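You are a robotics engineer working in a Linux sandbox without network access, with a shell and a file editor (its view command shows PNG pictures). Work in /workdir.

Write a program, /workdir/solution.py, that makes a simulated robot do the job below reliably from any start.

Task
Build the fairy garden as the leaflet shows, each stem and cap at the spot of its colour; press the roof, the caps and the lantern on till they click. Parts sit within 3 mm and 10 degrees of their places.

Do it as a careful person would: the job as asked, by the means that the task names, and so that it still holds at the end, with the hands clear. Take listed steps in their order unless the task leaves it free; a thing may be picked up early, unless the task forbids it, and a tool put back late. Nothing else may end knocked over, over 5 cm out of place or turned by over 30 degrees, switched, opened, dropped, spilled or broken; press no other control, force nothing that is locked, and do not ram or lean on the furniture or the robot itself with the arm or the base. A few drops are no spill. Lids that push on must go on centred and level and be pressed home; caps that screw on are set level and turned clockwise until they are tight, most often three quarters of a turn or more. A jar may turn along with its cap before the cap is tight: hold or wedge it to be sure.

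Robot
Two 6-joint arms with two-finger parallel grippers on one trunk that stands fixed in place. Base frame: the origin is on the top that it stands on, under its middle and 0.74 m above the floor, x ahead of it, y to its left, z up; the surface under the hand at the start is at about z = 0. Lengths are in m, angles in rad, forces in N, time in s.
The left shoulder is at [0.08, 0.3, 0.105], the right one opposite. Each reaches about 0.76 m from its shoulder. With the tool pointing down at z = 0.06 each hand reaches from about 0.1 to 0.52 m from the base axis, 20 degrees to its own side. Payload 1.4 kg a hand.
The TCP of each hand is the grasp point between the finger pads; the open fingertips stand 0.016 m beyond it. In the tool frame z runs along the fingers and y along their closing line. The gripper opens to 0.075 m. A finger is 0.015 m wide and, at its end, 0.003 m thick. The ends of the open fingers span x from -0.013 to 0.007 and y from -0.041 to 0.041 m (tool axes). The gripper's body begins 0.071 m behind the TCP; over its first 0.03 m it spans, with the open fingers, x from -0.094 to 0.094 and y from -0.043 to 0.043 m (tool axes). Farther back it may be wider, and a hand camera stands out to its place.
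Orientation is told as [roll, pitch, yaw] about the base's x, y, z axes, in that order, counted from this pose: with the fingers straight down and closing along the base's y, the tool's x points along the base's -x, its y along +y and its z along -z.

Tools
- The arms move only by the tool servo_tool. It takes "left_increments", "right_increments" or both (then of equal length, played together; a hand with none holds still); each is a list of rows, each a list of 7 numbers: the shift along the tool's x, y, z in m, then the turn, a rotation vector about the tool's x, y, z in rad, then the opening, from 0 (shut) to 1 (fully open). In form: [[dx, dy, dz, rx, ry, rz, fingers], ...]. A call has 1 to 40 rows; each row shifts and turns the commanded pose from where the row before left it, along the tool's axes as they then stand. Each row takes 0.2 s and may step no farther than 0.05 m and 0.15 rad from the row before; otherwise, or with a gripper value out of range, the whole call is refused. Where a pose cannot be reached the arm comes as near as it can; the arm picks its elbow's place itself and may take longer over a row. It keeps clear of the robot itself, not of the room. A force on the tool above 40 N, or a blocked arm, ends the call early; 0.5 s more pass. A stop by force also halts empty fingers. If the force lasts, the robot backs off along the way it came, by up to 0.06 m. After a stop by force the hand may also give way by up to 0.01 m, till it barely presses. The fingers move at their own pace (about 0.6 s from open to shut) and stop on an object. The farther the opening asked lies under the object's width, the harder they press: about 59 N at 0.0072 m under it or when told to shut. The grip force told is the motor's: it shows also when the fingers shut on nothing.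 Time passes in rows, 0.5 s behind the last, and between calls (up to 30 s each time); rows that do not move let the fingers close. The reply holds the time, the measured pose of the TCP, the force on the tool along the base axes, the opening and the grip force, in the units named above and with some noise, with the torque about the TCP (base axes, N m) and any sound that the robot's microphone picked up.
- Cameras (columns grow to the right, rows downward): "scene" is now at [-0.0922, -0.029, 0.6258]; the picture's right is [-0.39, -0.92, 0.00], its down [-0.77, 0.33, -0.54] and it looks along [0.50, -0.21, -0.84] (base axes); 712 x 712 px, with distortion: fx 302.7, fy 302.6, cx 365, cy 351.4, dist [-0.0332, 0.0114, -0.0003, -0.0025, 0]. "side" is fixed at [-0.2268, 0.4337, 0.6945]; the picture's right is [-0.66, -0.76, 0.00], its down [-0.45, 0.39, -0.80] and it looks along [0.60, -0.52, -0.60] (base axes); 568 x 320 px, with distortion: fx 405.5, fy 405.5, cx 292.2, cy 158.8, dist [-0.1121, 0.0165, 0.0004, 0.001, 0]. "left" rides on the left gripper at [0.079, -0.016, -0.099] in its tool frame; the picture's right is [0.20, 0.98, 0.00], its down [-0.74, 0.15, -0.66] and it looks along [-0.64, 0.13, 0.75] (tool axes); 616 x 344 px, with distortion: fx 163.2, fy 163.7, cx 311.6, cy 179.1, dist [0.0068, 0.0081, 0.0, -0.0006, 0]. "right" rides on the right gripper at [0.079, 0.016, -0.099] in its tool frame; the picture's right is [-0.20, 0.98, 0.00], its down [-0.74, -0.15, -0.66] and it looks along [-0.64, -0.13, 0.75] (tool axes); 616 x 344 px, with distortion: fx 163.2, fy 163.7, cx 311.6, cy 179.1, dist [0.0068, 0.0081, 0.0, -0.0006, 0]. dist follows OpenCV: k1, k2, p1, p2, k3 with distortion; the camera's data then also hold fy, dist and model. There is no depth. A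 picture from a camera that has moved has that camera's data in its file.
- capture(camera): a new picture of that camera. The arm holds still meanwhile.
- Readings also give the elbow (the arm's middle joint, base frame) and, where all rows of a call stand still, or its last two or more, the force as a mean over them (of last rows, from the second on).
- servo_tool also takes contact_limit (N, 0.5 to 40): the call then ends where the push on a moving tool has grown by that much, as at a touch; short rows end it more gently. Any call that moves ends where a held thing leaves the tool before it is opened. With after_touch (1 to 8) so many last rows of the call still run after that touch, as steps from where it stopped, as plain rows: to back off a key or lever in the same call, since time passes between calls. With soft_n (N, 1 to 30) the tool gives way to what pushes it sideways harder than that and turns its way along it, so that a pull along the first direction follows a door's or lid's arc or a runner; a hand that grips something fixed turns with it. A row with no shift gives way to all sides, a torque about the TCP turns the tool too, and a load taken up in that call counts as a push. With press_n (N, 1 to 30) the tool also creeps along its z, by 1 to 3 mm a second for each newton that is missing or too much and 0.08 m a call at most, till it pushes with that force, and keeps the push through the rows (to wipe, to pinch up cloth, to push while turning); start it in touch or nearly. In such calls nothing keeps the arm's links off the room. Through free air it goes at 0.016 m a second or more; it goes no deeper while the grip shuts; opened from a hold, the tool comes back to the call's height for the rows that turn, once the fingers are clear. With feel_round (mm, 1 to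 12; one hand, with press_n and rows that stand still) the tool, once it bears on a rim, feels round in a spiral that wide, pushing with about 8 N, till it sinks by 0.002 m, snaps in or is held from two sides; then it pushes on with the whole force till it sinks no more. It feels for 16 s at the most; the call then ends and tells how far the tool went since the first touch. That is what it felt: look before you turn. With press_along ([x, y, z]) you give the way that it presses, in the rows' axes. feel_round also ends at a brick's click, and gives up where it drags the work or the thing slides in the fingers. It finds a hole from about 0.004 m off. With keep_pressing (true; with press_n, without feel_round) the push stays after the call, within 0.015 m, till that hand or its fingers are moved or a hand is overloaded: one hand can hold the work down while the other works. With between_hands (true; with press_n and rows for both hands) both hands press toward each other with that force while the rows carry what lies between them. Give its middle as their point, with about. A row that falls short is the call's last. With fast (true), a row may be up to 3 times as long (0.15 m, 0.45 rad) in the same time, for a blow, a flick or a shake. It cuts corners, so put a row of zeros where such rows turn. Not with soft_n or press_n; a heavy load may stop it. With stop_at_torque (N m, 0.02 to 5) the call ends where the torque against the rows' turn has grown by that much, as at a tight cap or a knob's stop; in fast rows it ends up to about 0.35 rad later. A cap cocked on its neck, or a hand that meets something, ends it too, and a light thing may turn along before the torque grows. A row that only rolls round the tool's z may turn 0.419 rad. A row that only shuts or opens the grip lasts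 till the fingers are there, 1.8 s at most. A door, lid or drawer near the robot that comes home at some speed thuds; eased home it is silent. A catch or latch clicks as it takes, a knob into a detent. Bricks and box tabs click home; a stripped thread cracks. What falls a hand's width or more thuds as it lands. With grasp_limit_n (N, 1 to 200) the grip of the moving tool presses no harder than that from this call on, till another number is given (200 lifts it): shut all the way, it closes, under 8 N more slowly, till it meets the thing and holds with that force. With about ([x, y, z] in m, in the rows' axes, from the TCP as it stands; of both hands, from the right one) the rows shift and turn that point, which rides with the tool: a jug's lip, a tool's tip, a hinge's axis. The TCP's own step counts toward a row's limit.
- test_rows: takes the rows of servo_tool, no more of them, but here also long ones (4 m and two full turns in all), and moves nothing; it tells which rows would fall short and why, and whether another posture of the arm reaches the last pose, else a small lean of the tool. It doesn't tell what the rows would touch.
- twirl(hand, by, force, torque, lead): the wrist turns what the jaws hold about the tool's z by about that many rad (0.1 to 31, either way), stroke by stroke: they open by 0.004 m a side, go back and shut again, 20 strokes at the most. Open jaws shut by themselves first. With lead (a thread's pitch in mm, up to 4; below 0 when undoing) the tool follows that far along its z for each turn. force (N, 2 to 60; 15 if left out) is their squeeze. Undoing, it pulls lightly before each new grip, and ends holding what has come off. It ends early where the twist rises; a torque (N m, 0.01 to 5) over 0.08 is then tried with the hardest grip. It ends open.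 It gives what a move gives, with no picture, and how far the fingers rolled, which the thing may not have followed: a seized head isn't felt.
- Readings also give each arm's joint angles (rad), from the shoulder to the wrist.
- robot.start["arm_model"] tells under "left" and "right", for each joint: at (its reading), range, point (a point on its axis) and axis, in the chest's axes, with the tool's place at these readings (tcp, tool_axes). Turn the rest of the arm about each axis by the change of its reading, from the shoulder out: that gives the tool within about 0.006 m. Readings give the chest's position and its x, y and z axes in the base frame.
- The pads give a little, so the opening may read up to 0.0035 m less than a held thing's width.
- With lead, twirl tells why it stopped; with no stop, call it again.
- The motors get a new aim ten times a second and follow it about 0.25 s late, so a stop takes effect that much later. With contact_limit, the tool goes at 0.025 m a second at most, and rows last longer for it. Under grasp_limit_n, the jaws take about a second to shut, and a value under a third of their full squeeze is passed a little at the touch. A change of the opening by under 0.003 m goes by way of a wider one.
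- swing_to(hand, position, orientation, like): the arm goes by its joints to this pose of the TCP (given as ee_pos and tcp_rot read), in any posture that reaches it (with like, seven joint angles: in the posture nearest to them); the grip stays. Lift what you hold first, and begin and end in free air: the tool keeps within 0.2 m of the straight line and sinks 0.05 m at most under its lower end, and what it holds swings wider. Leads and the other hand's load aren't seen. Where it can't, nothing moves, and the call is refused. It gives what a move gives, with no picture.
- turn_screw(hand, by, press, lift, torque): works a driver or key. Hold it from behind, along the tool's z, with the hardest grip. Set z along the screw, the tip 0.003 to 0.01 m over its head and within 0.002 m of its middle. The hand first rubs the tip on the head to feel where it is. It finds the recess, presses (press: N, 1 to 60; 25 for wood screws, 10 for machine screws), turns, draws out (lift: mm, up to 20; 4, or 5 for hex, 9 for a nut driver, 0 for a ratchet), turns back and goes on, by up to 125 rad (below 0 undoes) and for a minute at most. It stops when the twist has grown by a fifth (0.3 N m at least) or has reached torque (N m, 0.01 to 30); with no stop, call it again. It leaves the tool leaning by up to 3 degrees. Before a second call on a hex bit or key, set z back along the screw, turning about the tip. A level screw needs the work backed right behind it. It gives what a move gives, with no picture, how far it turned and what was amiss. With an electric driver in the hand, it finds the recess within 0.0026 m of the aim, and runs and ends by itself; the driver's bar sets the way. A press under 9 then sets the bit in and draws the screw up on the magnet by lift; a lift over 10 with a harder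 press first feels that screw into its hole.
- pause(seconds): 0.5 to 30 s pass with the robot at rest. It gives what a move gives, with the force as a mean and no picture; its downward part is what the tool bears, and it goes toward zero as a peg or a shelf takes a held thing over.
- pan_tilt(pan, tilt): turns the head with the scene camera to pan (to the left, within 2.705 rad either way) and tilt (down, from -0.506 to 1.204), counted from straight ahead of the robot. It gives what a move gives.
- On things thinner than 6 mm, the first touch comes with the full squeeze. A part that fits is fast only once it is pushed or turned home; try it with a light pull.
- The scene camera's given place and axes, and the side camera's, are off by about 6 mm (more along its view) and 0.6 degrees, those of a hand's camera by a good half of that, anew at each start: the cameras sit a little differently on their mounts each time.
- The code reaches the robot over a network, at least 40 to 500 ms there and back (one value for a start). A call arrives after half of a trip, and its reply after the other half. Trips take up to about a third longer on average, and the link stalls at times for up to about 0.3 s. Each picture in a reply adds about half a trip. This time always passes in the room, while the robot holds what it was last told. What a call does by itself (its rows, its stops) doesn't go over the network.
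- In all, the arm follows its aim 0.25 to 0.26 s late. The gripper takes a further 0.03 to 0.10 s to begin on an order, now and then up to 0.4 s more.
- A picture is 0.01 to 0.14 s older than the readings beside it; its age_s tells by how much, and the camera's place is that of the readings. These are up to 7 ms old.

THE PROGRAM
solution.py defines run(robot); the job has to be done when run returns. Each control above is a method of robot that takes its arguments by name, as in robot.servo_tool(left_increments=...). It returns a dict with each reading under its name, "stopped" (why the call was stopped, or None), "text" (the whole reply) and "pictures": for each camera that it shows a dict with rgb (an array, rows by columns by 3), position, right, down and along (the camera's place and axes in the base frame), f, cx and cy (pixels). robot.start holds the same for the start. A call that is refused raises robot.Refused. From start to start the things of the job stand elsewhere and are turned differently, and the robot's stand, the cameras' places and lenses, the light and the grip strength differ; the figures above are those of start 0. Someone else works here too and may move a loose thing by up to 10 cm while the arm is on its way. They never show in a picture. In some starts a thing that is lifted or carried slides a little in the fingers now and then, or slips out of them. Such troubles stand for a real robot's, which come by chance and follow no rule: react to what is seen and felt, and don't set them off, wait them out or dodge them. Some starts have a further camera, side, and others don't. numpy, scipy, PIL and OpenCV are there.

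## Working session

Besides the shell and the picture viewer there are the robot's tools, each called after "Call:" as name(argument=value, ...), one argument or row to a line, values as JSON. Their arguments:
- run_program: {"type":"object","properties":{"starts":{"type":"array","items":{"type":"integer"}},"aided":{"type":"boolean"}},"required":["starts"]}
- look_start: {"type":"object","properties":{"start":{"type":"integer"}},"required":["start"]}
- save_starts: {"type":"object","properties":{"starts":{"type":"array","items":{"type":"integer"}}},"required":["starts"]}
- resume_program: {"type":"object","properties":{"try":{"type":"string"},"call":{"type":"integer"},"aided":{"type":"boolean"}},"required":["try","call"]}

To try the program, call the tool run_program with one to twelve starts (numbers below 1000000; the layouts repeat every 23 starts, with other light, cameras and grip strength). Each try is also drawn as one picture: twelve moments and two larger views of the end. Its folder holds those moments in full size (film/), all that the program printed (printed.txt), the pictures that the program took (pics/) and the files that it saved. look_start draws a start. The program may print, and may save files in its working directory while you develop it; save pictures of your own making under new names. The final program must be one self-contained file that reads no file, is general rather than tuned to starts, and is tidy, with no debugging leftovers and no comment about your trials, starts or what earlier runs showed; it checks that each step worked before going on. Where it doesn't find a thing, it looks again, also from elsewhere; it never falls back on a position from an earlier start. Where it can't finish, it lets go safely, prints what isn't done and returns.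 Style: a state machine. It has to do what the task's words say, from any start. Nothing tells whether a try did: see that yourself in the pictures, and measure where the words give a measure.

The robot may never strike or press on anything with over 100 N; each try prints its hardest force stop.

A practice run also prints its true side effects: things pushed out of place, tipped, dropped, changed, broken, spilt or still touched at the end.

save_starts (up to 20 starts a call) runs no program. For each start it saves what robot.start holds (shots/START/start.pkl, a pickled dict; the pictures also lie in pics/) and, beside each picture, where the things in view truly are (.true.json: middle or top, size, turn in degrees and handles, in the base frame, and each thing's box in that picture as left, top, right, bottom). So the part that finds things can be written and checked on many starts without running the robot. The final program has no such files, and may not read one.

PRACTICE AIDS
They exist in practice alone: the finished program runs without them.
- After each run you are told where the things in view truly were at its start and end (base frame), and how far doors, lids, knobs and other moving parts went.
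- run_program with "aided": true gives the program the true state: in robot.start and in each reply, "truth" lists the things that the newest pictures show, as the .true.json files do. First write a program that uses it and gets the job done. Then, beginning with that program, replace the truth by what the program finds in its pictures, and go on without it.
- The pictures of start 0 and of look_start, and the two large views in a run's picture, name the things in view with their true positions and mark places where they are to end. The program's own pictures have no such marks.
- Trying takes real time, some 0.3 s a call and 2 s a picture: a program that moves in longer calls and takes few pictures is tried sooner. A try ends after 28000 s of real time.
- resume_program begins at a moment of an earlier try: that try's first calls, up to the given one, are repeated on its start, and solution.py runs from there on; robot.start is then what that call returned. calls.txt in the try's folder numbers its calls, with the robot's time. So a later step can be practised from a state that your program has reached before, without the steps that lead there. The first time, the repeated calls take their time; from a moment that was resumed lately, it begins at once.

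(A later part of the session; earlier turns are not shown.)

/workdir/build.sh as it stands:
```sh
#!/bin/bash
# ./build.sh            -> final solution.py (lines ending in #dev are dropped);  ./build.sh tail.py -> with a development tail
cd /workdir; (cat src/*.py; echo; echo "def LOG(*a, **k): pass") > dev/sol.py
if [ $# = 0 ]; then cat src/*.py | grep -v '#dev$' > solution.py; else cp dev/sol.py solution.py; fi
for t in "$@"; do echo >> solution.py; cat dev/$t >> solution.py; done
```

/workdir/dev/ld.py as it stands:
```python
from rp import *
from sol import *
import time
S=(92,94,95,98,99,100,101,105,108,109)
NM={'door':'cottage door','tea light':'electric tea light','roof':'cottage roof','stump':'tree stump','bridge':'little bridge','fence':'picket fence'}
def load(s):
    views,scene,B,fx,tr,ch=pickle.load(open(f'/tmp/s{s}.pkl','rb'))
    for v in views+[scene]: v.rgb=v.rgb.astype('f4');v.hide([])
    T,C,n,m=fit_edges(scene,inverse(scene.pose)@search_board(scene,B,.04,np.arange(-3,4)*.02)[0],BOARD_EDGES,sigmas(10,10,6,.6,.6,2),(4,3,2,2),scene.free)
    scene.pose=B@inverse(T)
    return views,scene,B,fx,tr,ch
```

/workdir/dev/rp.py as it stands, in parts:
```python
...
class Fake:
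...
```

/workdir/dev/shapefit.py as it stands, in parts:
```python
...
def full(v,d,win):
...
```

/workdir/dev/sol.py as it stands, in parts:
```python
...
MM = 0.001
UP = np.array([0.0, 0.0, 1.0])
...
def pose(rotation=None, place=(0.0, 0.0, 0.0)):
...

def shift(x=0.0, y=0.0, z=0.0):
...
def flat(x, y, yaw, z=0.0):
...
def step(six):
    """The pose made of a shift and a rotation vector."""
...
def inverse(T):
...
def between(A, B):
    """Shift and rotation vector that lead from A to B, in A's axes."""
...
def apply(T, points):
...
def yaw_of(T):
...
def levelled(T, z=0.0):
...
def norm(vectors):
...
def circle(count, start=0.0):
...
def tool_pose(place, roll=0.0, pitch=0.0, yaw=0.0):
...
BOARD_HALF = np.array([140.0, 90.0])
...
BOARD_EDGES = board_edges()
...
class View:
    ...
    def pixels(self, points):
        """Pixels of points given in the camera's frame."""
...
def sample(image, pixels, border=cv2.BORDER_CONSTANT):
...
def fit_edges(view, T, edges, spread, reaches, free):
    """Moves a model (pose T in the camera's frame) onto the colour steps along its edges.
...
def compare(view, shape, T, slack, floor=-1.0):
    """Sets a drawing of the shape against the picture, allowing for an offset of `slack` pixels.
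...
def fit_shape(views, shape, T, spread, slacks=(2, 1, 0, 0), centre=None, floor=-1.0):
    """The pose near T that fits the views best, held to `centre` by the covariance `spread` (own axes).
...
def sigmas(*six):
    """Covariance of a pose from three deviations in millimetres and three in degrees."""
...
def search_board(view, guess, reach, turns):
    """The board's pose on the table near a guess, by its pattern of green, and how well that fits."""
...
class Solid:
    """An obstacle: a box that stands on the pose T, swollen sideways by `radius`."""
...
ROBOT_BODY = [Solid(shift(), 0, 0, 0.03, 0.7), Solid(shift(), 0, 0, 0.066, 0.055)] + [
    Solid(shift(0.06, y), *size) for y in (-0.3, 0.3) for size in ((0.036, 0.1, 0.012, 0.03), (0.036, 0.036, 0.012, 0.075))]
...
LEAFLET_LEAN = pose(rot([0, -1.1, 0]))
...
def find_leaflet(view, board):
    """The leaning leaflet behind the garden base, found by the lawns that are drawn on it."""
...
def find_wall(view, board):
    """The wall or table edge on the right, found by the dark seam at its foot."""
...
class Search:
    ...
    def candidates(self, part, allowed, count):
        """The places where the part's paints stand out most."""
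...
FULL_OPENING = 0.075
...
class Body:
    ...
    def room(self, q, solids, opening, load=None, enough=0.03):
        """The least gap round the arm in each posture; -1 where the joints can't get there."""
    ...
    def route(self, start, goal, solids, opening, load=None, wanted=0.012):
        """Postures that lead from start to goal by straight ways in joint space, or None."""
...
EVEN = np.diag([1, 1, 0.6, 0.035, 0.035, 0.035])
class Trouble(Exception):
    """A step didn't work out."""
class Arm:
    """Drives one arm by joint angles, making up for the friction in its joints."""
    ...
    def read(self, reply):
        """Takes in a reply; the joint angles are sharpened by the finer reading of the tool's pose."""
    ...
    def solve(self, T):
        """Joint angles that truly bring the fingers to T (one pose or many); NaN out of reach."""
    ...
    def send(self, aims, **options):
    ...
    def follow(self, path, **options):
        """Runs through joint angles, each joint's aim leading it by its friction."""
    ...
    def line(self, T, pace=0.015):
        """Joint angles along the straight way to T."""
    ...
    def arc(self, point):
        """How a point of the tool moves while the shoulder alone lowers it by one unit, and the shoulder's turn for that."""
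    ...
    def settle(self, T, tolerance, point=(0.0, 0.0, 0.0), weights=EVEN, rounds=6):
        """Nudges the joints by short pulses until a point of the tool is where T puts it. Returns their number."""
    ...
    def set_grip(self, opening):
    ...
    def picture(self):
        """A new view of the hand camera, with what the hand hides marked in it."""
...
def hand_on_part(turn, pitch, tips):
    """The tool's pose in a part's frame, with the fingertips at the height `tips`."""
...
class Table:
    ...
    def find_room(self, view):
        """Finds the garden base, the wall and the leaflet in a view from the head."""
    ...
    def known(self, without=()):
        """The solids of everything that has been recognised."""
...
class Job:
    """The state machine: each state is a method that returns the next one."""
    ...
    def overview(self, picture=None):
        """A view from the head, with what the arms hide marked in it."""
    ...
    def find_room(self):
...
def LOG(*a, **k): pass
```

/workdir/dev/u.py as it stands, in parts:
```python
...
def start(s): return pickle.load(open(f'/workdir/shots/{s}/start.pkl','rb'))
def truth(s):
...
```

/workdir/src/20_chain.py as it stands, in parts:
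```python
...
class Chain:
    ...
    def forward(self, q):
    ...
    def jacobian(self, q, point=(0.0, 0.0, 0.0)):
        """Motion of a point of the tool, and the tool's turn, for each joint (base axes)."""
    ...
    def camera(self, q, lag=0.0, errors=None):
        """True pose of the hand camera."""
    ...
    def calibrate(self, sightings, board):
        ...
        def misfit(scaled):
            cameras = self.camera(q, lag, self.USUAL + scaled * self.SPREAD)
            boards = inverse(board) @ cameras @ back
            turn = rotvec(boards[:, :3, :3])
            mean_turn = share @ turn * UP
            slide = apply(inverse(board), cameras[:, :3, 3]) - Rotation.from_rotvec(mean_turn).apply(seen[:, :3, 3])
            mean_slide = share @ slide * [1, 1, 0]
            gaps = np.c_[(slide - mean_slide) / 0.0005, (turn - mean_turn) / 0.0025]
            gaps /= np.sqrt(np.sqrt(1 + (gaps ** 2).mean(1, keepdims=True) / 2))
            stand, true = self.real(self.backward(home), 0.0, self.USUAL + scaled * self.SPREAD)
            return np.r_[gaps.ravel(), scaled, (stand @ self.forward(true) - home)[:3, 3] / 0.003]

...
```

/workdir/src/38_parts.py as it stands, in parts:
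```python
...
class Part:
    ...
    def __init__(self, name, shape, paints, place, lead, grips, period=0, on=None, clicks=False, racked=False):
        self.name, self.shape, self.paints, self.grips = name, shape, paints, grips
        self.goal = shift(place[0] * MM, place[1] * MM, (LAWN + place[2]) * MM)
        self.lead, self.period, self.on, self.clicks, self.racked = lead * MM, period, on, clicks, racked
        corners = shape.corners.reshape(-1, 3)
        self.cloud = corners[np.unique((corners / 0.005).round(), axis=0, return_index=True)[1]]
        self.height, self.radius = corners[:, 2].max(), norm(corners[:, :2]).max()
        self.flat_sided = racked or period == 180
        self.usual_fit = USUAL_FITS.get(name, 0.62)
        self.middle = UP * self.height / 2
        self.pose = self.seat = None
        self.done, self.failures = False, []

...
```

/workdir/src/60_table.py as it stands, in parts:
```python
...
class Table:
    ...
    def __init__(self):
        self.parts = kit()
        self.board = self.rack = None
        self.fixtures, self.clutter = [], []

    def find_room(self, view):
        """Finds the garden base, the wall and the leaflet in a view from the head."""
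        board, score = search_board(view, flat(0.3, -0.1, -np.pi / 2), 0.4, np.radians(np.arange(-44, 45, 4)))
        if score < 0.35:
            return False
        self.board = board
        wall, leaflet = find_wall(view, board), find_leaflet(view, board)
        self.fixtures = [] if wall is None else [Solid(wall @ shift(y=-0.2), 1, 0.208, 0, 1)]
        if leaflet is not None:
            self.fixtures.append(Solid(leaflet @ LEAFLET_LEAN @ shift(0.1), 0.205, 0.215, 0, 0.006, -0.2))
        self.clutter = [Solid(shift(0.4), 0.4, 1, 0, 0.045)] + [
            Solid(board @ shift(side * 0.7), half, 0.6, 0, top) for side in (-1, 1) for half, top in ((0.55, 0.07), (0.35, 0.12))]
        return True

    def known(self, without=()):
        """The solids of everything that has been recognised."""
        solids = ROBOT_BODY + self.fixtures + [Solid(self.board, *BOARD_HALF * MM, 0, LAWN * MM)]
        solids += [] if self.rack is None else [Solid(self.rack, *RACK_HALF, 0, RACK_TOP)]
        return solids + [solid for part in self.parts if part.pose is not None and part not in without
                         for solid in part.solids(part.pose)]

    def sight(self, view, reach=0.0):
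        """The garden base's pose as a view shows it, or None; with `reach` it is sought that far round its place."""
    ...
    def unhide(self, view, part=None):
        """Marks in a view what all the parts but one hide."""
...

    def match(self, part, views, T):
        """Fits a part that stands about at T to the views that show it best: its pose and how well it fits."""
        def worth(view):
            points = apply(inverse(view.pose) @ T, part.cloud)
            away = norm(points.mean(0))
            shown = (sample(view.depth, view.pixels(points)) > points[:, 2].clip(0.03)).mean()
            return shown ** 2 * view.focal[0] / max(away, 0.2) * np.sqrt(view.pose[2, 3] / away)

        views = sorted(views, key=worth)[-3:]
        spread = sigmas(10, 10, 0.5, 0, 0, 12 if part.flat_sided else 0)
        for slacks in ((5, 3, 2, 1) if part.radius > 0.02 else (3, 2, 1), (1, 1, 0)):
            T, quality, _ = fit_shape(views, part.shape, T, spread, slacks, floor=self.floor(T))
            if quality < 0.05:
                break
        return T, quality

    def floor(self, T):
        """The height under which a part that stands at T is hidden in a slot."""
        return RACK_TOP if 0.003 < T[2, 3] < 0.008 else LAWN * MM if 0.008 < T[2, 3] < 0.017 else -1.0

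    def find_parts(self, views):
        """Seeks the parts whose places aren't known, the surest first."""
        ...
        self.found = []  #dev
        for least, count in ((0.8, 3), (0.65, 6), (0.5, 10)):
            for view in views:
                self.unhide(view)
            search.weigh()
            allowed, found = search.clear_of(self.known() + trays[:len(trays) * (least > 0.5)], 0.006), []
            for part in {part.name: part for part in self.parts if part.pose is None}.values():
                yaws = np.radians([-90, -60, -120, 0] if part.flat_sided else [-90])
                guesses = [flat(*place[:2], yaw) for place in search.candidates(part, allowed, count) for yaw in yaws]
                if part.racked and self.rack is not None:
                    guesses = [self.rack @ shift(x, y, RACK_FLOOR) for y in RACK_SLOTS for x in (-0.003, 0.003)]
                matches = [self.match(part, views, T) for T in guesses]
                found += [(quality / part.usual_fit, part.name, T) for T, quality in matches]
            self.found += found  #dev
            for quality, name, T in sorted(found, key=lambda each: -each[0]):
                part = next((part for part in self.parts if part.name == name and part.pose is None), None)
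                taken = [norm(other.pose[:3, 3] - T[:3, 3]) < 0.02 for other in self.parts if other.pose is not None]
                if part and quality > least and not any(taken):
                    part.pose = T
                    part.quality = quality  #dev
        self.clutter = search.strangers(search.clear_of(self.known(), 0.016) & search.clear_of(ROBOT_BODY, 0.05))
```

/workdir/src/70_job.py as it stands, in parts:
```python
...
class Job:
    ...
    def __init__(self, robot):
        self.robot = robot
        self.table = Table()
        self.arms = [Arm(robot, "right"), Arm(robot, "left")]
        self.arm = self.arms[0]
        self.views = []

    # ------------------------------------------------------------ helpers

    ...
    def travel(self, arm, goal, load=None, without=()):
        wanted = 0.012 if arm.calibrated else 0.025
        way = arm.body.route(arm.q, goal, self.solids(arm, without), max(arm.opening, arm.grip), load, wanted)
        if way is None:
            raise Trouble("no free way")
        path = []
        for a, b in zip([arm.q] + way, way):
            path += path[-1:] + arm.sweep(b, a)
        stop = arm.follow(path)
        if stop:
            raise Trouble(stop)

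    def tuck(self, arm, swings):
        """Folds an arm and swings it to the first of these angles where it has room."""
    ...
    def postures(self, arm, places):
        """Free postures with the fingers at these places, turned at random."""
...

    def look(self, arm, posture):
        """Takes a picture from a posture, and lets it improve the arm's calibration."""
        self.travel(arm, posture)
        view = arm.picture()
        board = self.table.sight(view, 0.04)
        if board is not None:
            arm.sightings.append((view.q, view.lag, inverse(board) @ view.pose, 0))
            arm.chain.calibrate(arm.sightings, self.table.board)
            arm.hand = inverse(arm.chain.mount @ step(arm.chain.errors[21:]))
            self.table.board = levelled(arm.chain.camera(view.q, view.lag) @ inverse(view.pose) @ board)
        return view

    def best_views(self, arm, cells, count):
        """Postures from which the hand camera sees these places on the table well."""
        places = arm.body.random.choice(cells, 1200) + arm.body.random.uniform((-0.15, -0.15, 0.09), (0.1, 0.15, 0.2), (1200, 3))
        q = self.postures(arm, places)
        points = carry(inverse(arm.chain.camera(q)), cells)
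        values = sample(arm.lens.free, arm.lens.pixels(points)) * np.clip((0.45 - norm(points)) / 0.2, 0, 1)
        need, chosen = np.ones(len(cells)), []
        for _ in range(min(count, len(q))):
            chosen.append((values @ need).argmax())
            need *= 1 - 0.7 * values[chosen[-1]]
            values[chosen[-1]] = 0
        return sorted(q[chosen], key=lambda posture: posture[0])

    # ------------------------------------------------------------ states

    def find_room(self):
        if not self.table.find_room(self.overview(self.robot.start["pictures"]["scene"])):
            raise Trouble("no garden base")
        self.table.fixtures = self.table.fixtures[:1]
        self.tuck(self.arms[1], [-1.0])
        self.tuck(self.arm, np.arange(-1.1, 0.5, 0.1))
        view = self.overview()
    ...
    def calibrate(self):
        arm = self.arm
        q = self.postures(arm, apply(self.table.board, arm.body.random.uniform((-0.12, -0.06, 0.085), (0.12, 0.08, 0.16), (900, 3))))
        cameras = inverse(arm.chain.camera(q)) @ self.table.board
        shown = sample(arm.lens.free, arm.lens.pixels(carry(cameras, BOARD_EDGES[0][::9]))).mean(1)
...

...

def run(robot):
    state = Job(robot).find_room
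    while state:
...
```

View /workdir/runs/013_start3/pics/000_scene.png

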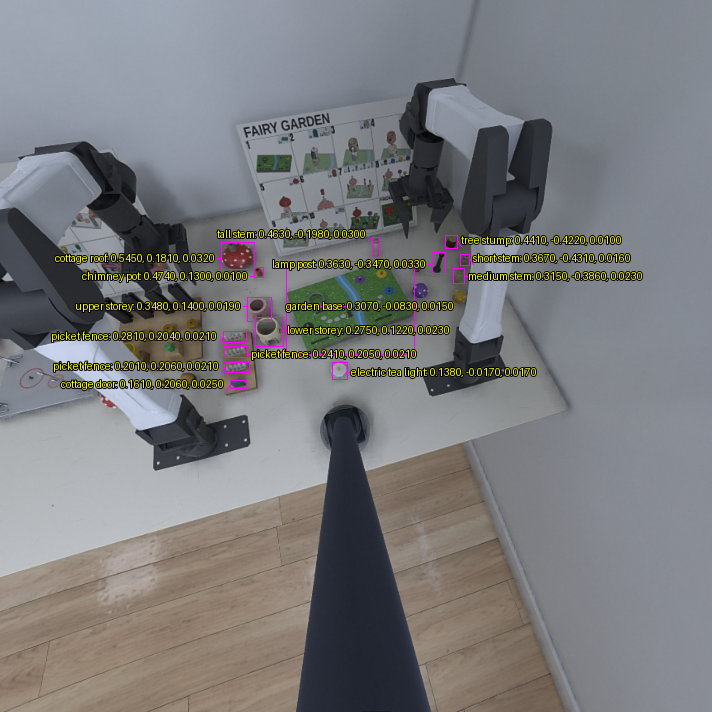

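```bash
cd /workdir/dev; cat > t13.py <<'E'
from ld import *
import sys
k=int(sys.argv[1]);name=sys.argv[2]
R=Fake(k);J=Job(R);Tb=J.table;Tb.find_room(J.overview(R.start['pictures']['scene']));tr=truth(k);Tb.clutter=[]
b=[t for t in tr if t['name']=='garden base'][0];Tb.board=flat(*b['centre'][:2],np.radians(b['yaw']))
p=[p for p in Tb.parts if p.name==name][0];x=[x for x in tr if x['name']==NM.get(name,name)][0];S=flat(*x['centre'][:2],np.radians(x['yaw']),x['foot_top_z'][0])
for a in J.arms:
  for turn in ((0,180,90,270) if p.flat_sided else range(0,360,30)):
    H=np.array([hand_on_part(turn,pp,p.grips[0][2]) for pp in np.arange(.9,-1.1,-.15)])
    q=a.solve(np.array([shift(z=z)@S@H for z in(0,.025,.078)]));r=a.body.room(q,Tb.known([p]),.035)
    if r.max()>-1: print(a.side,turn);print((r*1000).round().astype(int));print(q[0,[2,4,6,9]].round(2))
E
python t13.py 3 bridge; python t13.py 18 bridge; python t13.py 18 stump
```

```text
right 0
[[ -121  -103   -86   -65   -45   -21    -7    -8    -9    -9 -1000 -1000 -1000 -1000]
 [ -121  -103   -86   -65   -45   -21     0    -1    -2    -1 -1000 -1000 -1000 -1000]
 [-1000 -1000 -1000   -65   -45   -21     7    17    16 -1000 -1000 -1000 -1000 -1000]]
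[[-1.42  0.02  2.5   1.14  1.25  0.5 ]
 [-1.26 -0.33  2.58  1.11  1.37  0.72]
 [-0.96 -0.61  2.63  1.12  1.57  1.05]
 [-0.2  -0.64  2.63  1.26  2.01  1.83]]
right 180
[[   -7    -1     2    -3    -5    -6    -9    -9    -7 -1000 -1000 -1000 -1000 -1000]
 [   -7     2     3     1     0    -1    -2    -1     1 -1000 -1000 -1000 -1000 -1000]
 [-1000 -1000 -1000    17    18    17    17    13 -1000 -1000 -1000 -1000 -1000 -1000]]
[[ 0.45 -0.09  2.59  1.12  1.94 -0.6 ]
 [ 0.23 -0.44  2.64  1.13  1.8  -0.88]
 [-0.16 -0.68  2.66  1.16  1.57 -1.29]
 [-0.92 -0.54  2.6   1.31  1.18 -2.1 ]]
right 90
[[  -12    -5   -13   -23   -35   -48   -53   -51   -45   -33   -30   -34 -1000 -1000]
 [  -12    -7   -13   -20   -29   -39   -50   -52   -49   -53   -44   -30 -1000 -1000]
 [-1000 -1000 -1000 -1000   -14   -18   -24   -30   -36   -43   -53   -32 -1000 -1000]]
[[-0.5   0.23  2.26  1.24  1.61 -0.05]
 [-0.51 -0.1   2.41  1.12  1.59 -0.07]
 [-0.54 -0.47  2.57  1.04  1.57 -0.1 ]
 [-0.67 -1.11  2.75  1.06  1.47 -0.21]]
right 270
[[  -49   -55 -1000 -1000   -57 -1000 -1000 -1000 -1000 -1000 -1000 -1000 -1000 -1000]
 [  -57   -68 -1000 -1000 -1000 -1000 -1000 -1000 -1000 -1000 -1000 -1000 -1000 -1000]
 [-1000 -1000 -1000 -1000 -1000 -1000 -1000 -1000 -1000 -1000 -1000 -1000 -1000 -1000]]
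[[ 3.09 -0.72  2.94  1.48  1.36  0.32]
 [-1.6  -1.3   2.82  1.5   1.3   2.  ]
 [-0.69 -0.94  2.72  1.36  1.57  2.89]
 [-0.54 -0.33  2.51  1.41  1.62  3.05]]
left 0
[[-1000 -1000 -1000 -1000 -1000 -1000 -1000 -1000 -1000 -1000 -1000 -1000    -1   -23]
 [-1000 -1000 -1000 -1000 -1000 -1000 -1000 -1000 -1000 -1000 -1000 -1000 -1000     2]
 [-1000 -1000 -1000 -1000 -1000 -1000 -1000 -1000 -1000 -1000 -1000 -1000 -1000    27]]
[[nan nan nan nan nan nan]
 [nan nan nan nan nan nan]
 [nan nan nan nan nan nan]
 [nan nan nan nan nan nan]]
right 0
[[-1000 -1000 -1000 -1000   -40   -18     8    15    15    15    15    15    -1   -23]
 [-1000 -1000 -1000 -1000 -1000   -18     8    30    30    30    30    30    24     2]
 [-1000 -1000 -1000 -1000 -1000 -1000     8    30    30    30    30    30    30    30]]
[[  nan   nan   nan   nan   nan   nan]
 [-1.29  0.86  1.07  1.5   1.49  0.27]
 [-1.25  0.55  1.51  1.08  1.57  0.32]
 [-1.18  0.17  2.05  0.5   1.74  0.36]]
right 90
[[-1000 -1000    15    15    15    15    14    15    15    15    15    15    -1   -23]
 [-1000 -1000    30    30    30    30    30    30    30    30    30    30    24     2]
 [-1000 -1000 -1000 -1000    30    30    30    30    30    30    30    30    30    30]]
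[[-0.92  0.83  1.28  1.43  2.04 -0.82]
 [-1.    0.62  1.48  1.21  1.82 -0.98]
 [-1.11  0.46  1.65  1.04  1.57 -1.11]
 [-1.32  0.32  1.83  0.87  1.14 -1.29]]
right 270
[[   -2    15    15    15    15    15    14    15    15 -1000 -1000 -1000 -1000 -1000]
 [   23    30    30    30    30    30    30    30    30 -1000 -1000 -1000 -1000 -1000]
 [   30    30    30    30    30    30    30    30    30 -1000 -1000 -1000 -1000 -1000]]
[[-1.6   0.41  1.95  0.8   0.97  1.54]
 [-1.48  0.34  1.9   0.87  1.27  1.67]
 [-1.33  0.35  1.8   0.99  1.57  1.81]
 [-1.12  0.51  1.57  1.27  1.97  2.06]]
right 30
[[-1000 -1000 -1000 -1000 -1000 -1000 -1000 -1000 -1000 -1000 -1000 -1000    -7   -29]
 [-1000 -1000 -1000 -1000 -1000 -1000 -1000 -1000 -1000 -1000 -1000 -1000    -2    -4]
 [-1000 -1000 -1000 -1000 -1000 -1000 -1000 -1000 -1000 -1000 -1000 -1000 -1000     1]]
[[nan nan nan nan nan nan]
 [nan nan nan nan nan nan]
 [nan nan nan nan nan nan]
 [nan nan nan nan nan nan]]
right 60
[[-1000 -1000 -1000 -1000 -1000 -1000 -1000 -1000 -1000 -1000 -1000     9    -7   -29]
 [-1000 -1000 -1000 -1000 -1000 -1000 -1000 -1000 -1000 -1000 -1000    11    18    -4]
 [-1000 -1000 -1000 -1000 -1000 -1000 -1000 -1000 -1000 -1000 -1000 -1000    25    29]]
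[[nan nan nan nan nan nan]
 [nan nan nan nan nan nan]
 [nan nan nan nan nan nan]
 [nan nan nan nan nan nan]]
right 90
[[-1000 -1000 -1000 -1000 -1000 -1000 -1000 -1000 -1000 -1000 -1000     1    -7   -29]
 [-1000 -1000 -1000 -1000 -1000 -1000 -1000 -1000 -1000 -1000 -1000     1     8    -4]
 [-1000 -1000 -1000 -1000 -1000 -1000 -1000 -1000 -1000 -1000 -1000 -1000     8    14]]
[[nan nan nan nan nan nan]
 [nan nan nan nan nan nan]
 [nan nan nan nan nan nan]
 [nan nan nan nan nan nan]]
right 120
[[-1000 -1000 -1000 -1000 -1000 -1000 -1000 -1000 -1000 -1000 -1000 -1000 -1000   -50]
 [-1000 -1000 -1000 -1000 -1000 -1000 -1000 -1000 -1000 -1000 -1000 -1000 -1000 -1000]
 [-1000 -1000 -1000 -1000 -1000 -1000 -1000 -1000 -1000 -1000 -1000 -1000 -1000 -1000]]
[[nan nan nan nan nan nan]
 [nan nan nan nan nan nan]
 [nan nan nan nan nan nan]
 [nan nan nan nan nan nan]]
```

```bash
cd /workdir; cat > src/55_grip.py <<'E'


# ---------------------------------------------------------------- choosing a grip

PITCHES = np.arange(0.6, -0.91, -0.15)
GAPS = np.array([0.011, 0.0075, 0.005])
FINGERTIPS = np.array([(-6, 0, 16), (6, 0, 16)]) * MM
HEADROOM = 0.078


def hand_on_part(turn, pitch, tips):
    """The tool's pose in a part's frame, with the fingertips at the height `tips`."""
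    T = flat(0, 0, np.radians(turn)) @ tool_pose(0, 0, pitch) @ shift(0.001, 0, -0.01)
    return shift(z=tips - apply(T, FINGERTIPS)[:, 2].min()) @ T


def way_out(tools, lift, rise):
    """Three poses from low to high: straight up by `lift`, then on up to `rise`, backwards if the tool leans far."""
    back = -tools[..., :3, 2]
    way = np.array([tools] * 3)
    way[1:, ..., 2, 3] += lift
    way[2, ..., :3, 3] += (rise - lift) * np.where(back[..., 2:] < 0.87, back / np.maximum(back[..., 2:], 0.5), UP)
    return way


class Reach:
    """How well an arm can bring its fingers down to each of many poses, round a part of some width."""

    def __init__(self, arm, tools, width, lift, rise, solids):
        self.lift, self.rise = lift, rise
        q = arm.solve(way_out(tools, lift, rise))
        margin = arm.chain.margin(q).min(0)
        wrist = abs(np.nan_to_num(q[0]) - arm.chain.ZERO) @ [0, 0, 0, 0, 4, 0.5]
        self.room, self.opening = np.full(margin.shape, -1.0), np.zeros(margin.shape)
        for gap in GAPS:
            q[:, (margin < 0.04) | (self.room > gap - 0.0025)] = np.nan
            opening = min(width + 2 * gap, FULL_OPENING)
            room = np.minimum(arm.body.room(q, solids, opening, enough=0.012).min(0), gap - 0.002)
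            self.opening[room > self.room] = opening
            self.room = np.maximum(self.room, room)
        self.score = np.where(self.room > 0.001, -24 / (self.room / MM + 1.5) - wrist - 0.1 / np.maximum(margin, 0.04), -np.inf)

    def berth(self, *index):
        return Berth(self.opening[index], self.lift, self.rise, self.room[index])


class Berth:
    """How the hand comes down to a part, or goes up from it."""

    def __init__(self, opening, lift, rise, room):
        self.opening, self.lift, self.rise, self.room = opening, lift, rise, room

    def way(self, tool):
        return way_out(tool, self.lift, self.rise)


class Grip:
    """A way to take a part up and set it down: the tool's pose on it, and the turn it is given at its goal."""

    def __init__(self, arm, hold, roll, width, pick, place, score, key):
        self.arm, self.hold, self.roll, self.width = arm, hold, roll, width
        self.pick, self.place, self.score, self.key = pick, place, score, key


def find_grips(arm, part, goal, solids):
    """The grips by which the arm can bring the part from where it stands to the goal."""
    grips = []
    for number, (turns, width, tips) in enumerate(part.grips):
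        width, tips = width * MM, tips * MM
        holds = np.array([[hand_on_part(turn, pitch, tips) for turn in turns] for pitch in PITCHES])
        lift = max(part.height - tips + 0.005, 0.025)
        pick, place = (Reach(arm, T @ holds, width, lift, max(HEADROOM - T[2, 3], lift + 0.008), solids) for T in (part.pose, goal))
        for i, j in np.argwhere(np.isfinite(pick.score)):
            rolls = np.array(turns) - turns[j]
            scores = np.where(rolls % max(part.period, 1) == 0, place.score[i], -np.inf)
            k = scores.argmax()
            if np.isfinite(scores[k]):
                grips.append(Grip(arm, holds[i, j], flat(0, 0, np.radians(rolls[k])), width, pick.berth(i, j), place.berth(i, k),
                                  pick.score[i, j] + scores[k] - 3 * abs(PITCHES[i] + 0.15) - 3 * number,
                                  np.array([9 * arm.chain.sign + 3 * number, 2 * PITCHES[i], np.radians(turns[j])])))
    return grips
E
python - <<'E'
s=open('/workdir/src/60_table.py').read()
a=s.index('    def find_room(self');b=s.index('    def known(self')
s=s[:a]+'''    def find_board(self, view):
        """Finds the garden base in a view from the head; all round it counts as taken until it has been looked at."""
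        board, score = search_board(view, flat(0.3, -0.1, -np.pi / 2), 0.4, np.radians(np.arange(-44, 45, 4)))
        if score > 0.35:
            self.board = board
            self.clutter = [Solid(shift(0.4), 0.4, 1, 0, 0.045)] + [
                Solid(board @ shift(side * 0.7), half, 0.6, 0, top) for side in (-1, 1) for half, top in ((0.55, 0.07), (0.35, 0.12))]
        return score > 0.35

    def find_fixtures(self, view, with_leaflet=True):
        wall, leaflet = find_wall(view, self.board), find_leaflet(view, self.board) if with_leaflet else None
        if wall is not None:
            self.fixtures["wall"] = Solid(wall @ shift(y=-0.2), 1, 0.208, 0, 1)
        if leaflet is not None:
            self.fixtures["leaflet"] = Solid(leaflet @ LEAFLET_LEAN @ shift(0.1), 0.205, 0.215, 0, 0.006, -0.2)

    def register(self, view):
        """Sets a view from the head right, by the garden base in it."""
        board, _ = search_board(view, self.board, 0.04, np.arange(-3, 4) * 0.02)
        T, _, matched, _ = fit_edges(view, inverse(view.pose) @ board, BOARD_EDGES, sigmas(10, 10, 6, 0.6, 0.6, 2), (4, 3, 2, 2), view.free)
        if matched > 60:
            view.pose = self.board @ inverse(T)

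    def move_board(self, board):
        self.board = levelled(board)
        for part in self.parts:
            if part.seat is not None:
                part.pose = self.board @ part.seat

    def seat(self, part):
        """Where a part belongs on the garden base, given where the part under it has come to stand."""
        if part.on is None:
            return part.goal
        return shift(*apply(part.on.seat @ inverse(part.on.goal), part.goal[:3, 3]))

'''+s[b:]
s=s.replace("self.fixtures, self.clutter = [], []","self.fixtures, self.clutter = {}, []").replace("ROBOT_BODY + self.fixtures + [Solid","[*ROBOT_BODY, *self.fixtures.values(), Solid")
a=s.index('    def match(self');b=s.index('    def floor(self')
s=s[:a]+'''    @staticmethod
    def worth(view, part, T):
        """How well a view shows a part at T, from 0 to about 1."""
        points = apply(inverse(view.pose) @ T, part.cloud)
        away = norm(points.mean(0))
        shown = (sample(view.depth, view.pixels(points)) > points[:, 2].clip(0.03)).mean()
        return shown ** 2 * view.focal[0] / 800 / max(away, 0.2) * np.sqrt(view.pose[2, 3] / away)

    def match(self, part, views, T):
        """Fits a part that stands about at T to the views that show it best: its pose and how well it fits."""
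        views = sorted(views, key=lambda view: self.worth(view, part, T))[-3:]
        spread = sigmas(10, 10, 0.5 * (len(views) > 1), 0, 0, 12 if part.flat_sided else 0)
        for slacks in ((5, 3, 2, 1) if part.radius > 0.02 else (3, 2, 1), (1, 1, 0)):
            fitted, quality, _ = fit_shape(views, part.shape, T, spread, slacks, floor=self.floor(T))
            T = levelled(fitted, T[2, 3])
            if quality < 0.05:
                break
        return T, quality / part.usual_fit

    def match_turn(self, part, views, T):
        """Turns a part that is round but for its windows till they are where the views show them."""
        span = {"upper storey": 60, "lantern": 30}.get(part.name, 180)
        middle = -np.pi / 2 if part.turn_known is None else yaw_of(T)
        poses = [flat(*T[:2, 3], middle + turn, T[2, 3]) for turn in np.radians(np.arange(-span, span, 6))]
        costs = [sum(np.subtract(*compare(view, part.shape, each, 0)[2:]) for view in views) for each in poses]
        part.turn_known = True
        return fit_shape(views, part.shape, poses[np.argmin(costs)], sigmas(1, 1, 0, 0, 0, 5), (1, 0, 0))[0]

    def review(self, view, place):
        """Brings the loose parts round a place up to date; those that have gone from their places are lost."""
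        for part in self.parts:
            if part.pose is not None and part.seat is None and norm(part.pose[:3, 3] - place) < 0.16:
                self.unhide(view, part)
                if self.worth(view, part, part.pose) > 0.3:
                    T, quality = self.match(part, [view], part.pose)
                    if quality < 0.55:
                        T, quality = max([(T, quality)] + [self.match(part, [view], shift(*side) @ part.pose) for side in 0.007 * circle(6)],
                                         key=lambda each: each[1])
                    LOG("review", name=part.name, quality=quality, old=part.pose, T=T, worth=self.worth(view, part, part.pose))  #dev
                    part.pose = T if quality > 0.5 else part.pose if quality > 0.3 else None

'''+s[b:]
s=s.replace("found += [(quality / part.usual_fit, part.name, T)","found += [(quality, part.name, T)")
s=s.replace('''                guesses = [flat(*place[:2], yaw) for place in search.candidates(part, allowed, count) for yaw in yaws]
''','''                sides = np.r_[[(0, 0)], 0.006 * circle(4)][:1 if least > 0.7 or part.flat_sided else 5]
                guesses = [flat(*place[:2] + side, yaw) for place in search.candidates(part, allowed, count) for yaw in yaws for side in sides]
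''')
open('/workdir/src/60_table.py','w').write(s)
s=open('/workdir/src/38_parts.py').read()
s=s.replace("self.pose = self.seat = None","self.pose = self.seat = self.turn_known = None")
open('/workdir/src/38_parts.py','w').write(s)

s=open('/workdir/src/70_job.py').read()
s=s.replace('''        stop = arm.follow(path)
        if stop:
            raise Trouble(stop)
''','''        arm.follow(path)
''')
s=s.replace("        self.views = []\n","        self.views = []\n        self.part = self.grip = self.held = None\n")
s=s.replace('''        way = arm.body.route(arm.q, goal, self.solids(arm, without), max(arm.opening, arm.grip), load, wanted)
''','''        solids = self.solids(arm, without) + [Solid(shift(), 2, 2, 0, HEADROOM - 0.012)]
        way = arm.body.route(arm.q, goal, solids, max(arm.opening, arm.grip), load, wanted)
''')
s=s.replace("(-0.12, -0.06, 0.085), (0.12, 0.08, 0.16)","(-0.12, -0.06, 0.095), (0.12, 0.08, 0.17)").replace("(-0.15, -0.15, 0.09)","(-0.15, -0.15, 0.1)")
a=s.index('    def look(self');b=s.index('    def best_views(self')
s=s[:a]+'''    def look(self, arm, posture):
        """Takes a picture from a posture, and lets it improve the arm's calibration."""
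        self.travel(arm, posture)
        view = arm.picture()
        self.table.unhide(view)
        board = self.table.sight(view, 0.04)
        if board is not None:
            seen = inverse(board) @ view.pose
            arm.sightings.append((view.q, view.lag, seen, 0))
            arm.chain.calibrate(arm.sightings, self.table.board)
            arm.hand = inverse(arm.chain.mount @ step(arm.chain.errors[21:]))
            board = levelled(arm.chain.camera(view.q, view.lag) @ inverse(seen))
            if self.surveyed:
                arm.chain.frame = self.table.board @ inverse(board) @ arm.chain.frame
            else:
                self.table.board = board
        view.pose = arm.chain.camera(view.q, view.lag)
        return view

'''+s[b:]
s=s.replace("        self.views = []\n","        self.views, self.surveyed = [], False\n")
a=s.index('    # ------------------------------------------------------------ states')
s=s[:a]+'''    def use(self, arm):
        if arm is not self.arm:
            self.tuck(self.arm, self.arm.chain.sign * self.arm.chain.sign * np.arange(-1.1, 0.5, 0.1))
            self.arm = arm

    def load(self):
        """Balls that fill the held part."""
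        points = apply(self.held, self.part.cloud)
        points = points[np.unique((points / 0.012).round(), axis=0, return_index=True)[1]]
        return np.c_[points, np.full(len(points), 0.004)]

    def go_down(self, berth, tool):
        """Lowers the hand along a berth's way."""
        arm = self.arm
        low, middle, _ = berth.way(tool)
        arm.follow(arm.line(middle))
        arm.settle(middle, np.clip(berth.room / 2, 0.001, 0.003), weights=EVEN * [1, 1, 0.3, 1, 1, 1], rounds=3)
        arm.follow(arm.line(low, 0.006))

    def go_up(self, berth):
        arm = self.arm
        _, middle, high = berth.way(arm.tool())
        arm.follow(arm.line(middle, 0.007))
        arm.follow(arm.line(high))

    def sight_board(self):
        """A new view, and the garden base as it lies to the hand just now."""
        view = self.arm.picture()
        if self.held is not None:
            self.part.pose = view.pose @ self.arm.hand @ self.held
        self.table.unhide(view)
        board = self.table.sight(view)
        if board is None:
            board = self.table.sight(view, 0.12)
            if board is not None:
                self.table.move_board(board)
                self.table.unhide(view)
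                board = self.table.sight(view)
        LOG("sight", board=board, old=self.table.board)  #dev
        if board is None:
            return view, self.table.board
        self.table.move_board(board)
        return view, board

    # ------------------------------------------------------------ states

    def find_room(self):
        view = self.overview(self.robot.start["pictures"]["scene"])
        if not self.table.find_board(view):
            raise Trouble("no garden base")
        self.table.find_fixtures(view, with_leaflet=False)
        self.tuck(self.arms[1], [-1.0])
        self.tuck(self.arm, np.arange(-1.1, 0.5, 0.1))
        self.scene = self.overview()
        self.table.find_board(self.scene)
        self.table.find_fixtures(self.scene)
        return self.calibrate

    def calibrate(self):
        arm = self.arm
        q = self.postures(arm, apply(self.table.board, arm.body.random.uniform((-0.12, -0.06, 0.095), (0.12, 0.08, 0.17), (900, 3))))
        cameras = inverse(arm.chain.camera(q)) @ self.table.board
        shown = sample(arm.lens.free, arm.lens.pixels(carry(cameras, BOARD_EDGES[0][::9]))).mean(1)
        chosen, q = [q[shown.argmax()]], q[shown >= np.median(shown)]
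        for _ in range(6):
            chosen.append(q[norm((q[:, None] - chosen) * [1, 1, 1, 1, 1, 0.5]).min(1).argmax()])
        self.views = [self.look(arm, posture) for posture in chosen[:1] + sorted(chosen[1:], key=lambda each: each[5])]
        arm.calibrated = True
        return self.choose if self.surveyed else self.survey

    def survey(self):
        arm, table = self.arm, self.table
        table.register(self.scene)
        table.find_fixtures(self.scene)
        x, y = np.mgrid[0.08:0.6:0.03, -0.38:0.39:0.03].reshape(2, -1)
        cells = np.c_[x, y + table.board[1, 3], 0 * x]
        cells = cells[(abs(apply(inverse(table.board), cells)[:, :2]) > BOARD_HALF * MM).any(1)]
        self.views += [self.look(arm, posture) for posture in self.best_views(arm, cells, 7)]
        for view in self.views:
            view.pose = arm.chain.camera(view.q, view.lag)
        overviews = [self.scene, self.overview()]
        for view in overviews:
            table.register(view)
        table.find_fixtures(overviews[0])
        table.find_fixtures(overviews[1], with_leaflet=False)
        table.find_parts(self.views + overviews)
        self.views, self.scene, self.surveyed = [], None, True
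        return self.choose

    def choose(self):
        waiting = [part for part in self.table.parts
                   if not part.done and len(part.failures) < 2 and (part.on is None or part.on.done)]
        if not waiting:
            return self.finish
        self.part = waiting[0]
        return self.seek if self.part.pose is None else self.approach

    def seek(self):
        view = self.overview()
        self.table.unhide(view)
        self.table.register(view)
        self.table.find_parts([view, self.arm.picture()])
        if self.part.pose is None:
            raise Trouble("not found")
        return self.approach

    def approach(self):
        part, table = self.part, self.table
        goal, solids = table.board @ table.seat(part), table.known([part]) + table.clutter
        grips = [grip for arm in self.arms for grip in find_grips(arm, part, goal, solids)]
        if not grips:
            raise Trouble("no grip")
        self.grip = grip = max(grips, key=lambda each: each.score - 3 * (not each.arm.calibrated) - (each.arm is not self.arm))
        self.use(grip.arm)
        arm = self.arm
        if not arm.calibrated:
            return self.calibrate
        LOG("grip", name=part.name, score=grip.score, key=grip.key, rooms=(grip.pick.room, grip.place.room))  #dev
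        arm.grip = grip.pick.opening
        self.travel(arm, arm.solve(grip.pick.way(part.pose @ grip.hold)[2]))
        before, view = part.pose, arm.picture()
        table.review(view, before[:3, 3])
        if part.pose is None:
            return self.seek
        if part.period and not part.flat_sided:
            table.unhide(view, part)
            part.pose = table.match_turn(part, [view], part.pose)
        change = between(before, part.pose)
        self.views = [view]
        return self.approach if norm(change[:3]) > 0.008 or abs(change[5]) > 0.15 else self.grasp

    def grasp(self):
        part, table, grip, arm = self.part, self.table, self.grip, self.arm
        self.go_down(grip.pick, part.pose @ grip.hold)
        arm.settle(part.pose @ grip.hold, 0.0008)
        arm.set_grip(0)
        view = arm.picture()
        table.unhide(view, part)
        T, quality, spread = fit_shape([view], part.shape, part.pose, sigmas(2, 2, 0.1, 0.3, 0.3, 3 * bool(part.period)),
                                       (2, 1, 0, 0, 0), floor=table.floor(part.pose))
        LOG("grasp", name=part.name, quality=quality, T=T, old=part.pose, tool=arm.tool(), hold=grip.hold, opening=arm.opening, spread=spread)  #dev
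        if not -0.005 < arm.opening - grip.width < 0.005 or arm.opening < 0.001:
            raise Trouble("not gripped")
        self.held = inverse(arm.tool()) @ T
        self.go_up(grip.pick)
        return self.carry

    def carry(self):
        part, table, grip, arm = self.part, self.table, self.grip, self.arm
        tool = table.board @ table.seat(part) @ grip.roll @ inverse(self.held)
        self.travel(arm, arm.solve(grip.place.way(tool)[2]), self.load(), [part])
        view, board = self.sight_board()
        tool = board @ table.seat(part) @ grip.roll @ inverse(self.held)
        middle = grip.place.way(tool)[1]
        arm.follow(arm.line(middle))
        arm.settle(middle, 0.0015, weights=EVEN * [1, 1, 0.3, 1, 1, 1], rounds=3)
        self.sight_board()
        arm.follow(arm.line(shift(z=part.lead + HOVER) @ tool, 0.005))
        self.probes = 0
        return self.insert

    def insert(self):
        part, table, grip, arm = self.part, self.table, self.grip, self.arm
        foot = self.held[:3, 3]
        way, turn = arm.arc(foot)
        weights = np.diag([1, 1, 0.15, 0.012, 0.012, 0.025 if part.flat_sided else 0.008])
        weights[:2, 2] = way[:2]
        for _ in range(4):
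            view, board = self.sight_board()
            table.unhide(view, part)
            T, quality, spread = fit_shape([view], part.shape, part.pose, sigmas(1, 1, 0.1, 0.3, 0.3, 2 * bool(part.period)), (1, 0, 0))
            mouth = shift(*SPIRAL[self.probes]) @ board @ table.seat(part) @ grip.roll @ shift(z=part.lead)
            LOG("hover", name=part.name, quality=quality, T=T, old=part.pose, mouth=mouth, board=board)  #dev
            if not arm.settle(shift(*-HOVER * way) @ mouth @ inverse(self.held), 0.00035, foot, weights, 3):
                break
        height = apply(arm.tool(), foot)[2] - mouth[2, 3]
        aims = [arm.q + turn * depth + arm.DRAG * np.sign(turn) for depth in np.linspace(0, height + 0.005, 7)]
        arm.send(aims + aims[-1:])
        sunk = mouth[2, 3] - apply(arm.tool(), foot)[2]
        LOG("probe", name=part.name, sunk=sunk, n=self.probes, at=arm.tool() @ self.held, mouth=mouth, force=arm.force)  #dev
        self.sight_board()  #dev
        self.mouth = mouth
        if sunk > 0.0025:
            return self.seat
        self.probes += 1
        arm.follow([arm.q - turn * (HOVER + sunk) * share for share in (0.5, 1)])
        if self.probes == len(SPIRAL):
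            raise Trouble("doesn't go in")
        return self.insert

    def seat(self):
        part, arm = self.part, self.arm
        foot = self.held[:3, 3]
        left = apply(arm.tool(), foot)[2] - self.mouth[2, 3] + part.lead
        arm.follow(arm.line(shift(z=-left) @ arm.tool(), 0.002))
        for force in (5, 10, 15, 20, 25, 30)[:6 if part.clicks else 2]:
            torque = arm.chain.jacobian(arm.q, foot)[2] * -force
            push = arm.q + torque / arm.STIFFNESS
            arm.send([push, push])
            LOG("press", name=part.name, asked=force, force=arm.force, at=arm.tool() @ self.held, mouth=self.mouth, text=arm.reply["text"])  #dev
            if "click" in arm.reply["text"]:
                break
        self.sight_board()  #dev
        arm.send([arm.q, arm.q])
        return self.release

    def release(self):
        part, table, grip, arm = self.part, self.table, self.grip, self.arm
        arm.set_grip(grip.place.opening)
        self.held = None
        part.seat = table.seat(part) @ grip.roll
        part.pose = table.board @ part.seat
        self.go_up(grip.place)
        view, board = self.sight_board()
        table.unhide(view, part)
        T, quality, spread = fit_shape([view], part.shape, board @ part.seat, sigmas(2, 2, 0.1, 0.3, 0.3, 3 * bool(part.period)),
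                                       (2, 1, 0, 0), floor=table.floor(part.pose))
        LOG("verify", name=part.name, quality=quality, T=inverse(board) @ T, old=part.seat)  #dev
        part.seat = inverse(board) @ T @ inverse(grip.roll)
        part.done = True
        return self.choose

    def recover(self):
        arm = self.arm
        if self.held is not None:
            self.go_up(self.grip.place)
            self.travel(arm, arm.solve(tool_pose([0.2, arm.chain.foot[1], 0.12])))
        arm.set_grip(FULL_OPENING)
        if self.held is not None:
            self.part.failures += [1, 1]
            self.part.pose = self.held = None
        if arm.tool()[2, 3] < 0.09:
            arm.follow(arm.line(shift(z=0.095 - arm.tool()[2, 3]) @ arm.tool()))
        return self.choose

    def finish(self):
        for part in self.table.parts:
            if not part.done:
                print("not done:", part.name)
        return None


HOVER = 0.003
SPIRAL = np.r_[[(0, 0)], 0.0009 * circle(6), 0.0018 * circle(6, 0.5)]


def run(robot):
    job = Job(robot)
    state = job.find_room
    while state:
        LOG("state", state=state.__name__, name=job.part and job.part.name)  #dev
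        try:
            state = state()
        except Trouble as trouble:
            print(job.part and job.part.name, state.__name__, trouble)
            job.part.failures.append(0)
            state = job.recover if state != job.recover else job.finish
'''
open('/workdir/src/70_job.py','w').write(s)
s=open('/workdir/src/20_chain.py').read()
s=s.replace("(stand @ self.forward(true) - home)[:3, 3]","(stand @ self.forward(true) - self.frame @ home)[:3, 3]")
open('/workdir/src/20_chain.py','w').write(s)
s=open('/workdir/dev/rec.py').read()
s=s.replace("def run(robot):","def LOG(tag,**k): _pk.dump(dict(k,tag=tag,call=_R.n-1),_L);_L.flush()\ndef run(robot):\n    globals()['_L']=open('log.pkl','wb')")
open('/workdir/dev/rec.py','w').write(s)
E
./build.sh rec.py; cd dev; cat > t14.py <<'E'
# smoke test: replay the survey, then go on with a fake robot
from ld import *
import traceback,sys
views,scene,B,fx,tr,ch=load(92)
R=Fake(0);J=Job(R);Tb=J.table;Tb.board=B;Tb.find_fixtures(scene);Tb.find_parts(views+[scene]);J.surveyed=True;J.arm.calibrated=True
Tb.review=lambda *a:None
sg=Arm.set_grip
def f(s,o): sg(s,o);s.opening=J.grip.width
Arm.set_grip=f
st=J.choose;t=time.time()
while st:
    if st==J.grasp: print(J.part.name,round(J.grip.score,1),J.grip.key.round(2),round(R.t),round(time.time()-t,1))
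    st=st()
E
export OMP_NUM_THREADS=1 OPENBLAS_NUM_THREADS=1; python t14.py
```

```text
door -10.5 [12.   -0.6   3.14] 6 0.1
tea light -5.2 [ 9.   -0.3   2.88] 49 0.9Traceback (most recent call last):
  File "/workdir/dev/t14.py", line 13, in <module>
    st=st()
  File "/workdir/dev/sol.py", line 1643, in approach
    raise Trouble("no grip")
sol.Trouble: no grip
```

```bash
cd /workdir/dev; cat >> ld.py <<'E'
def why(J,p,T,a=None,g=0,turns=None):
    a=a or J.arm;Tb=J.table;tn,w,tips=p.grips[g];sol_=Tb.known([p])+Tb.clutter
    H=np.array([[hand_on_part(t,pp,tips*MM) for t in (turns or tn)] for pp in PITCHES]);lift=max(p.height-tips*MM+.005,.025)
    q=a.solve(way_out(T@H,lift,max(HEADROOM-T[2,3],lift+.008)));r=a.body.room(q,sol_,min(.075,w*MM+.015)).min(0)
    print(np.clip(r*1000,-99,99).round().astype(int))
E
sed -i 's/^    st=st()/    try: st=st()\n    except Trouble as e: print(e,J.part.name);why(J,J.part,J.part.pose);why(J,J.part,B@J.part.goal);break/' t14.py; python t14.py
```

```text
door -10.5 [12.   -0.6   3.14] 6 0.2
tea light -5.2 [ 9.   -0.3   2.88] 49 1.0
no grip lower storey
[[-99 -99 -99 -99  -2   4 -99 -99 -99 -99 -99 -99 -99 -16 -14 -99 -99 -99 -99 -99 -99 -99 -99 -99]
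 [-99 -99 -99  -9  -2   4 -99 -99 -99 -99 -99 -99 -99 -16 -13 -99 -99 -99 -99 -99 -99 -99 -99 -99]
 [-99 -99 -99  -9  -2   5 -99 -99 -99 -99 -99 -99 -99 -16 -13 -99 -99 -99 -99 -99 -99 -99 -99 -99]
 [-99 -99 -99  -9  -2   5 -99 -99 -99 -99 -99 -99 -99 -16 -14 -11 -99 -99 -99 -99 -99 -99 -99 -99]
 [-99 -99 -14  -9  -2 -99 -99 -99 -99 -99 -99 -99 -99 -17 -14 -10 -99 -99 -99 -99 -99 -99 -99 -99]
 [-16 -16 -14  -9 -99 -99 -99 -99 -99 -99 -99 -99 -99 -99 -99  -8  -5   2   8   6   1  -6 -10 -15]
 [-16 -16 -14 -99 -99 -99 -99 -99 -99 -99 -99 -99 -99 -99 -99  -9  -4   3   9   8   1  -5 -10 -14]
 [-16 -16 -13 -99 -99 -99 -99 -99 -99 -99 -99 -99 -99 -99 -99  -9  -3   3  10   8   2  -4 -10 -14]
 [-16 -16 -13 -99 -99 -99 -99 -99 -99 -99 -99 -99 -99 -99 -99 -99  -2   4  10   9   3  -4 -10 -13]
 [-16 -16 -12 -99 -99 -99 -99 -99 -99 -99 -99 -99 -99 -99 -99 -99  -3   5  10  10   3  -4  -9 -13]
 [-16 -16 -99 -99 -99 -99 -99 -99 -99 -99 -99 -99 -99 -99 -99 -99  -9   5   5   5 -15 -15 -15 -15]]
[[ -4  -5 -99 -99 -99 -99 -99 -99 -99 -99 -99 -99 -99 -99  -3  -1   5 -99 -99 -99 -99 -99 -99  -5]
 [ -4  -5  -2 -99 -99 -99 -99 -99 -99 -99 -99 -99 -99  -5  -3  -1   6 -99 -99 -99 -99 -99 -99  -5]
 [ -4  -5  -2   7 -99 -99 -99 -99 -99 -99 -99 -99  -4  -4  -3   0   7 -99 -99 -99 -99 -99 -99  -4]
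 [ -4  -5  -2   7  16 -99 -99 -99 -99 -99 -99  -5  -4  -5  -3   2 -99 -99 -99 -99 -99 -99 -99 -99]
 [ -4  -5  -2   7  16  16  16  16  16   7  -2  -5  -4  -5  -3   3 -99 -99 -99 -99 -99 -99 -99 -99]
 [ -4  -5  -2   6  15  17  17  17  15   6  -2  -5  -4  -5  -1   4 -99 -99 -99 -99 -99 -99 -99 -99]
 [ -4  -5  -3   6  15  17  17  17  15   6  -3  -5  -4  -5  -2   5 -99 -99 -99 -99 -99 -99 -99 -99]
 [-99  -5  -3   6  14  17  17  17  14   6  -3  -5  -4  -5  -2 -99 -99 -99 -99 -99 -99 -99 -99 -99]
 [-99 -99  -3   5  13  17  17  17  13   5  -3  -5  -4  -5 -99 -99 -99 -99 -99 -99 -99 -99 -99 -99]
 [-99 -99  -3   4  11  17  17  17  11   4  -3  -5  -4  -5 -99 -99 -99 -99 -99 -99 -99 -99 -99 -99]
 [-99 -99 -99   3   9   9  13  11   6   3  -2  -5  -4 -99 -99 -99 -99 -99 -99 -99 -99 -99 -99 -99]]
```

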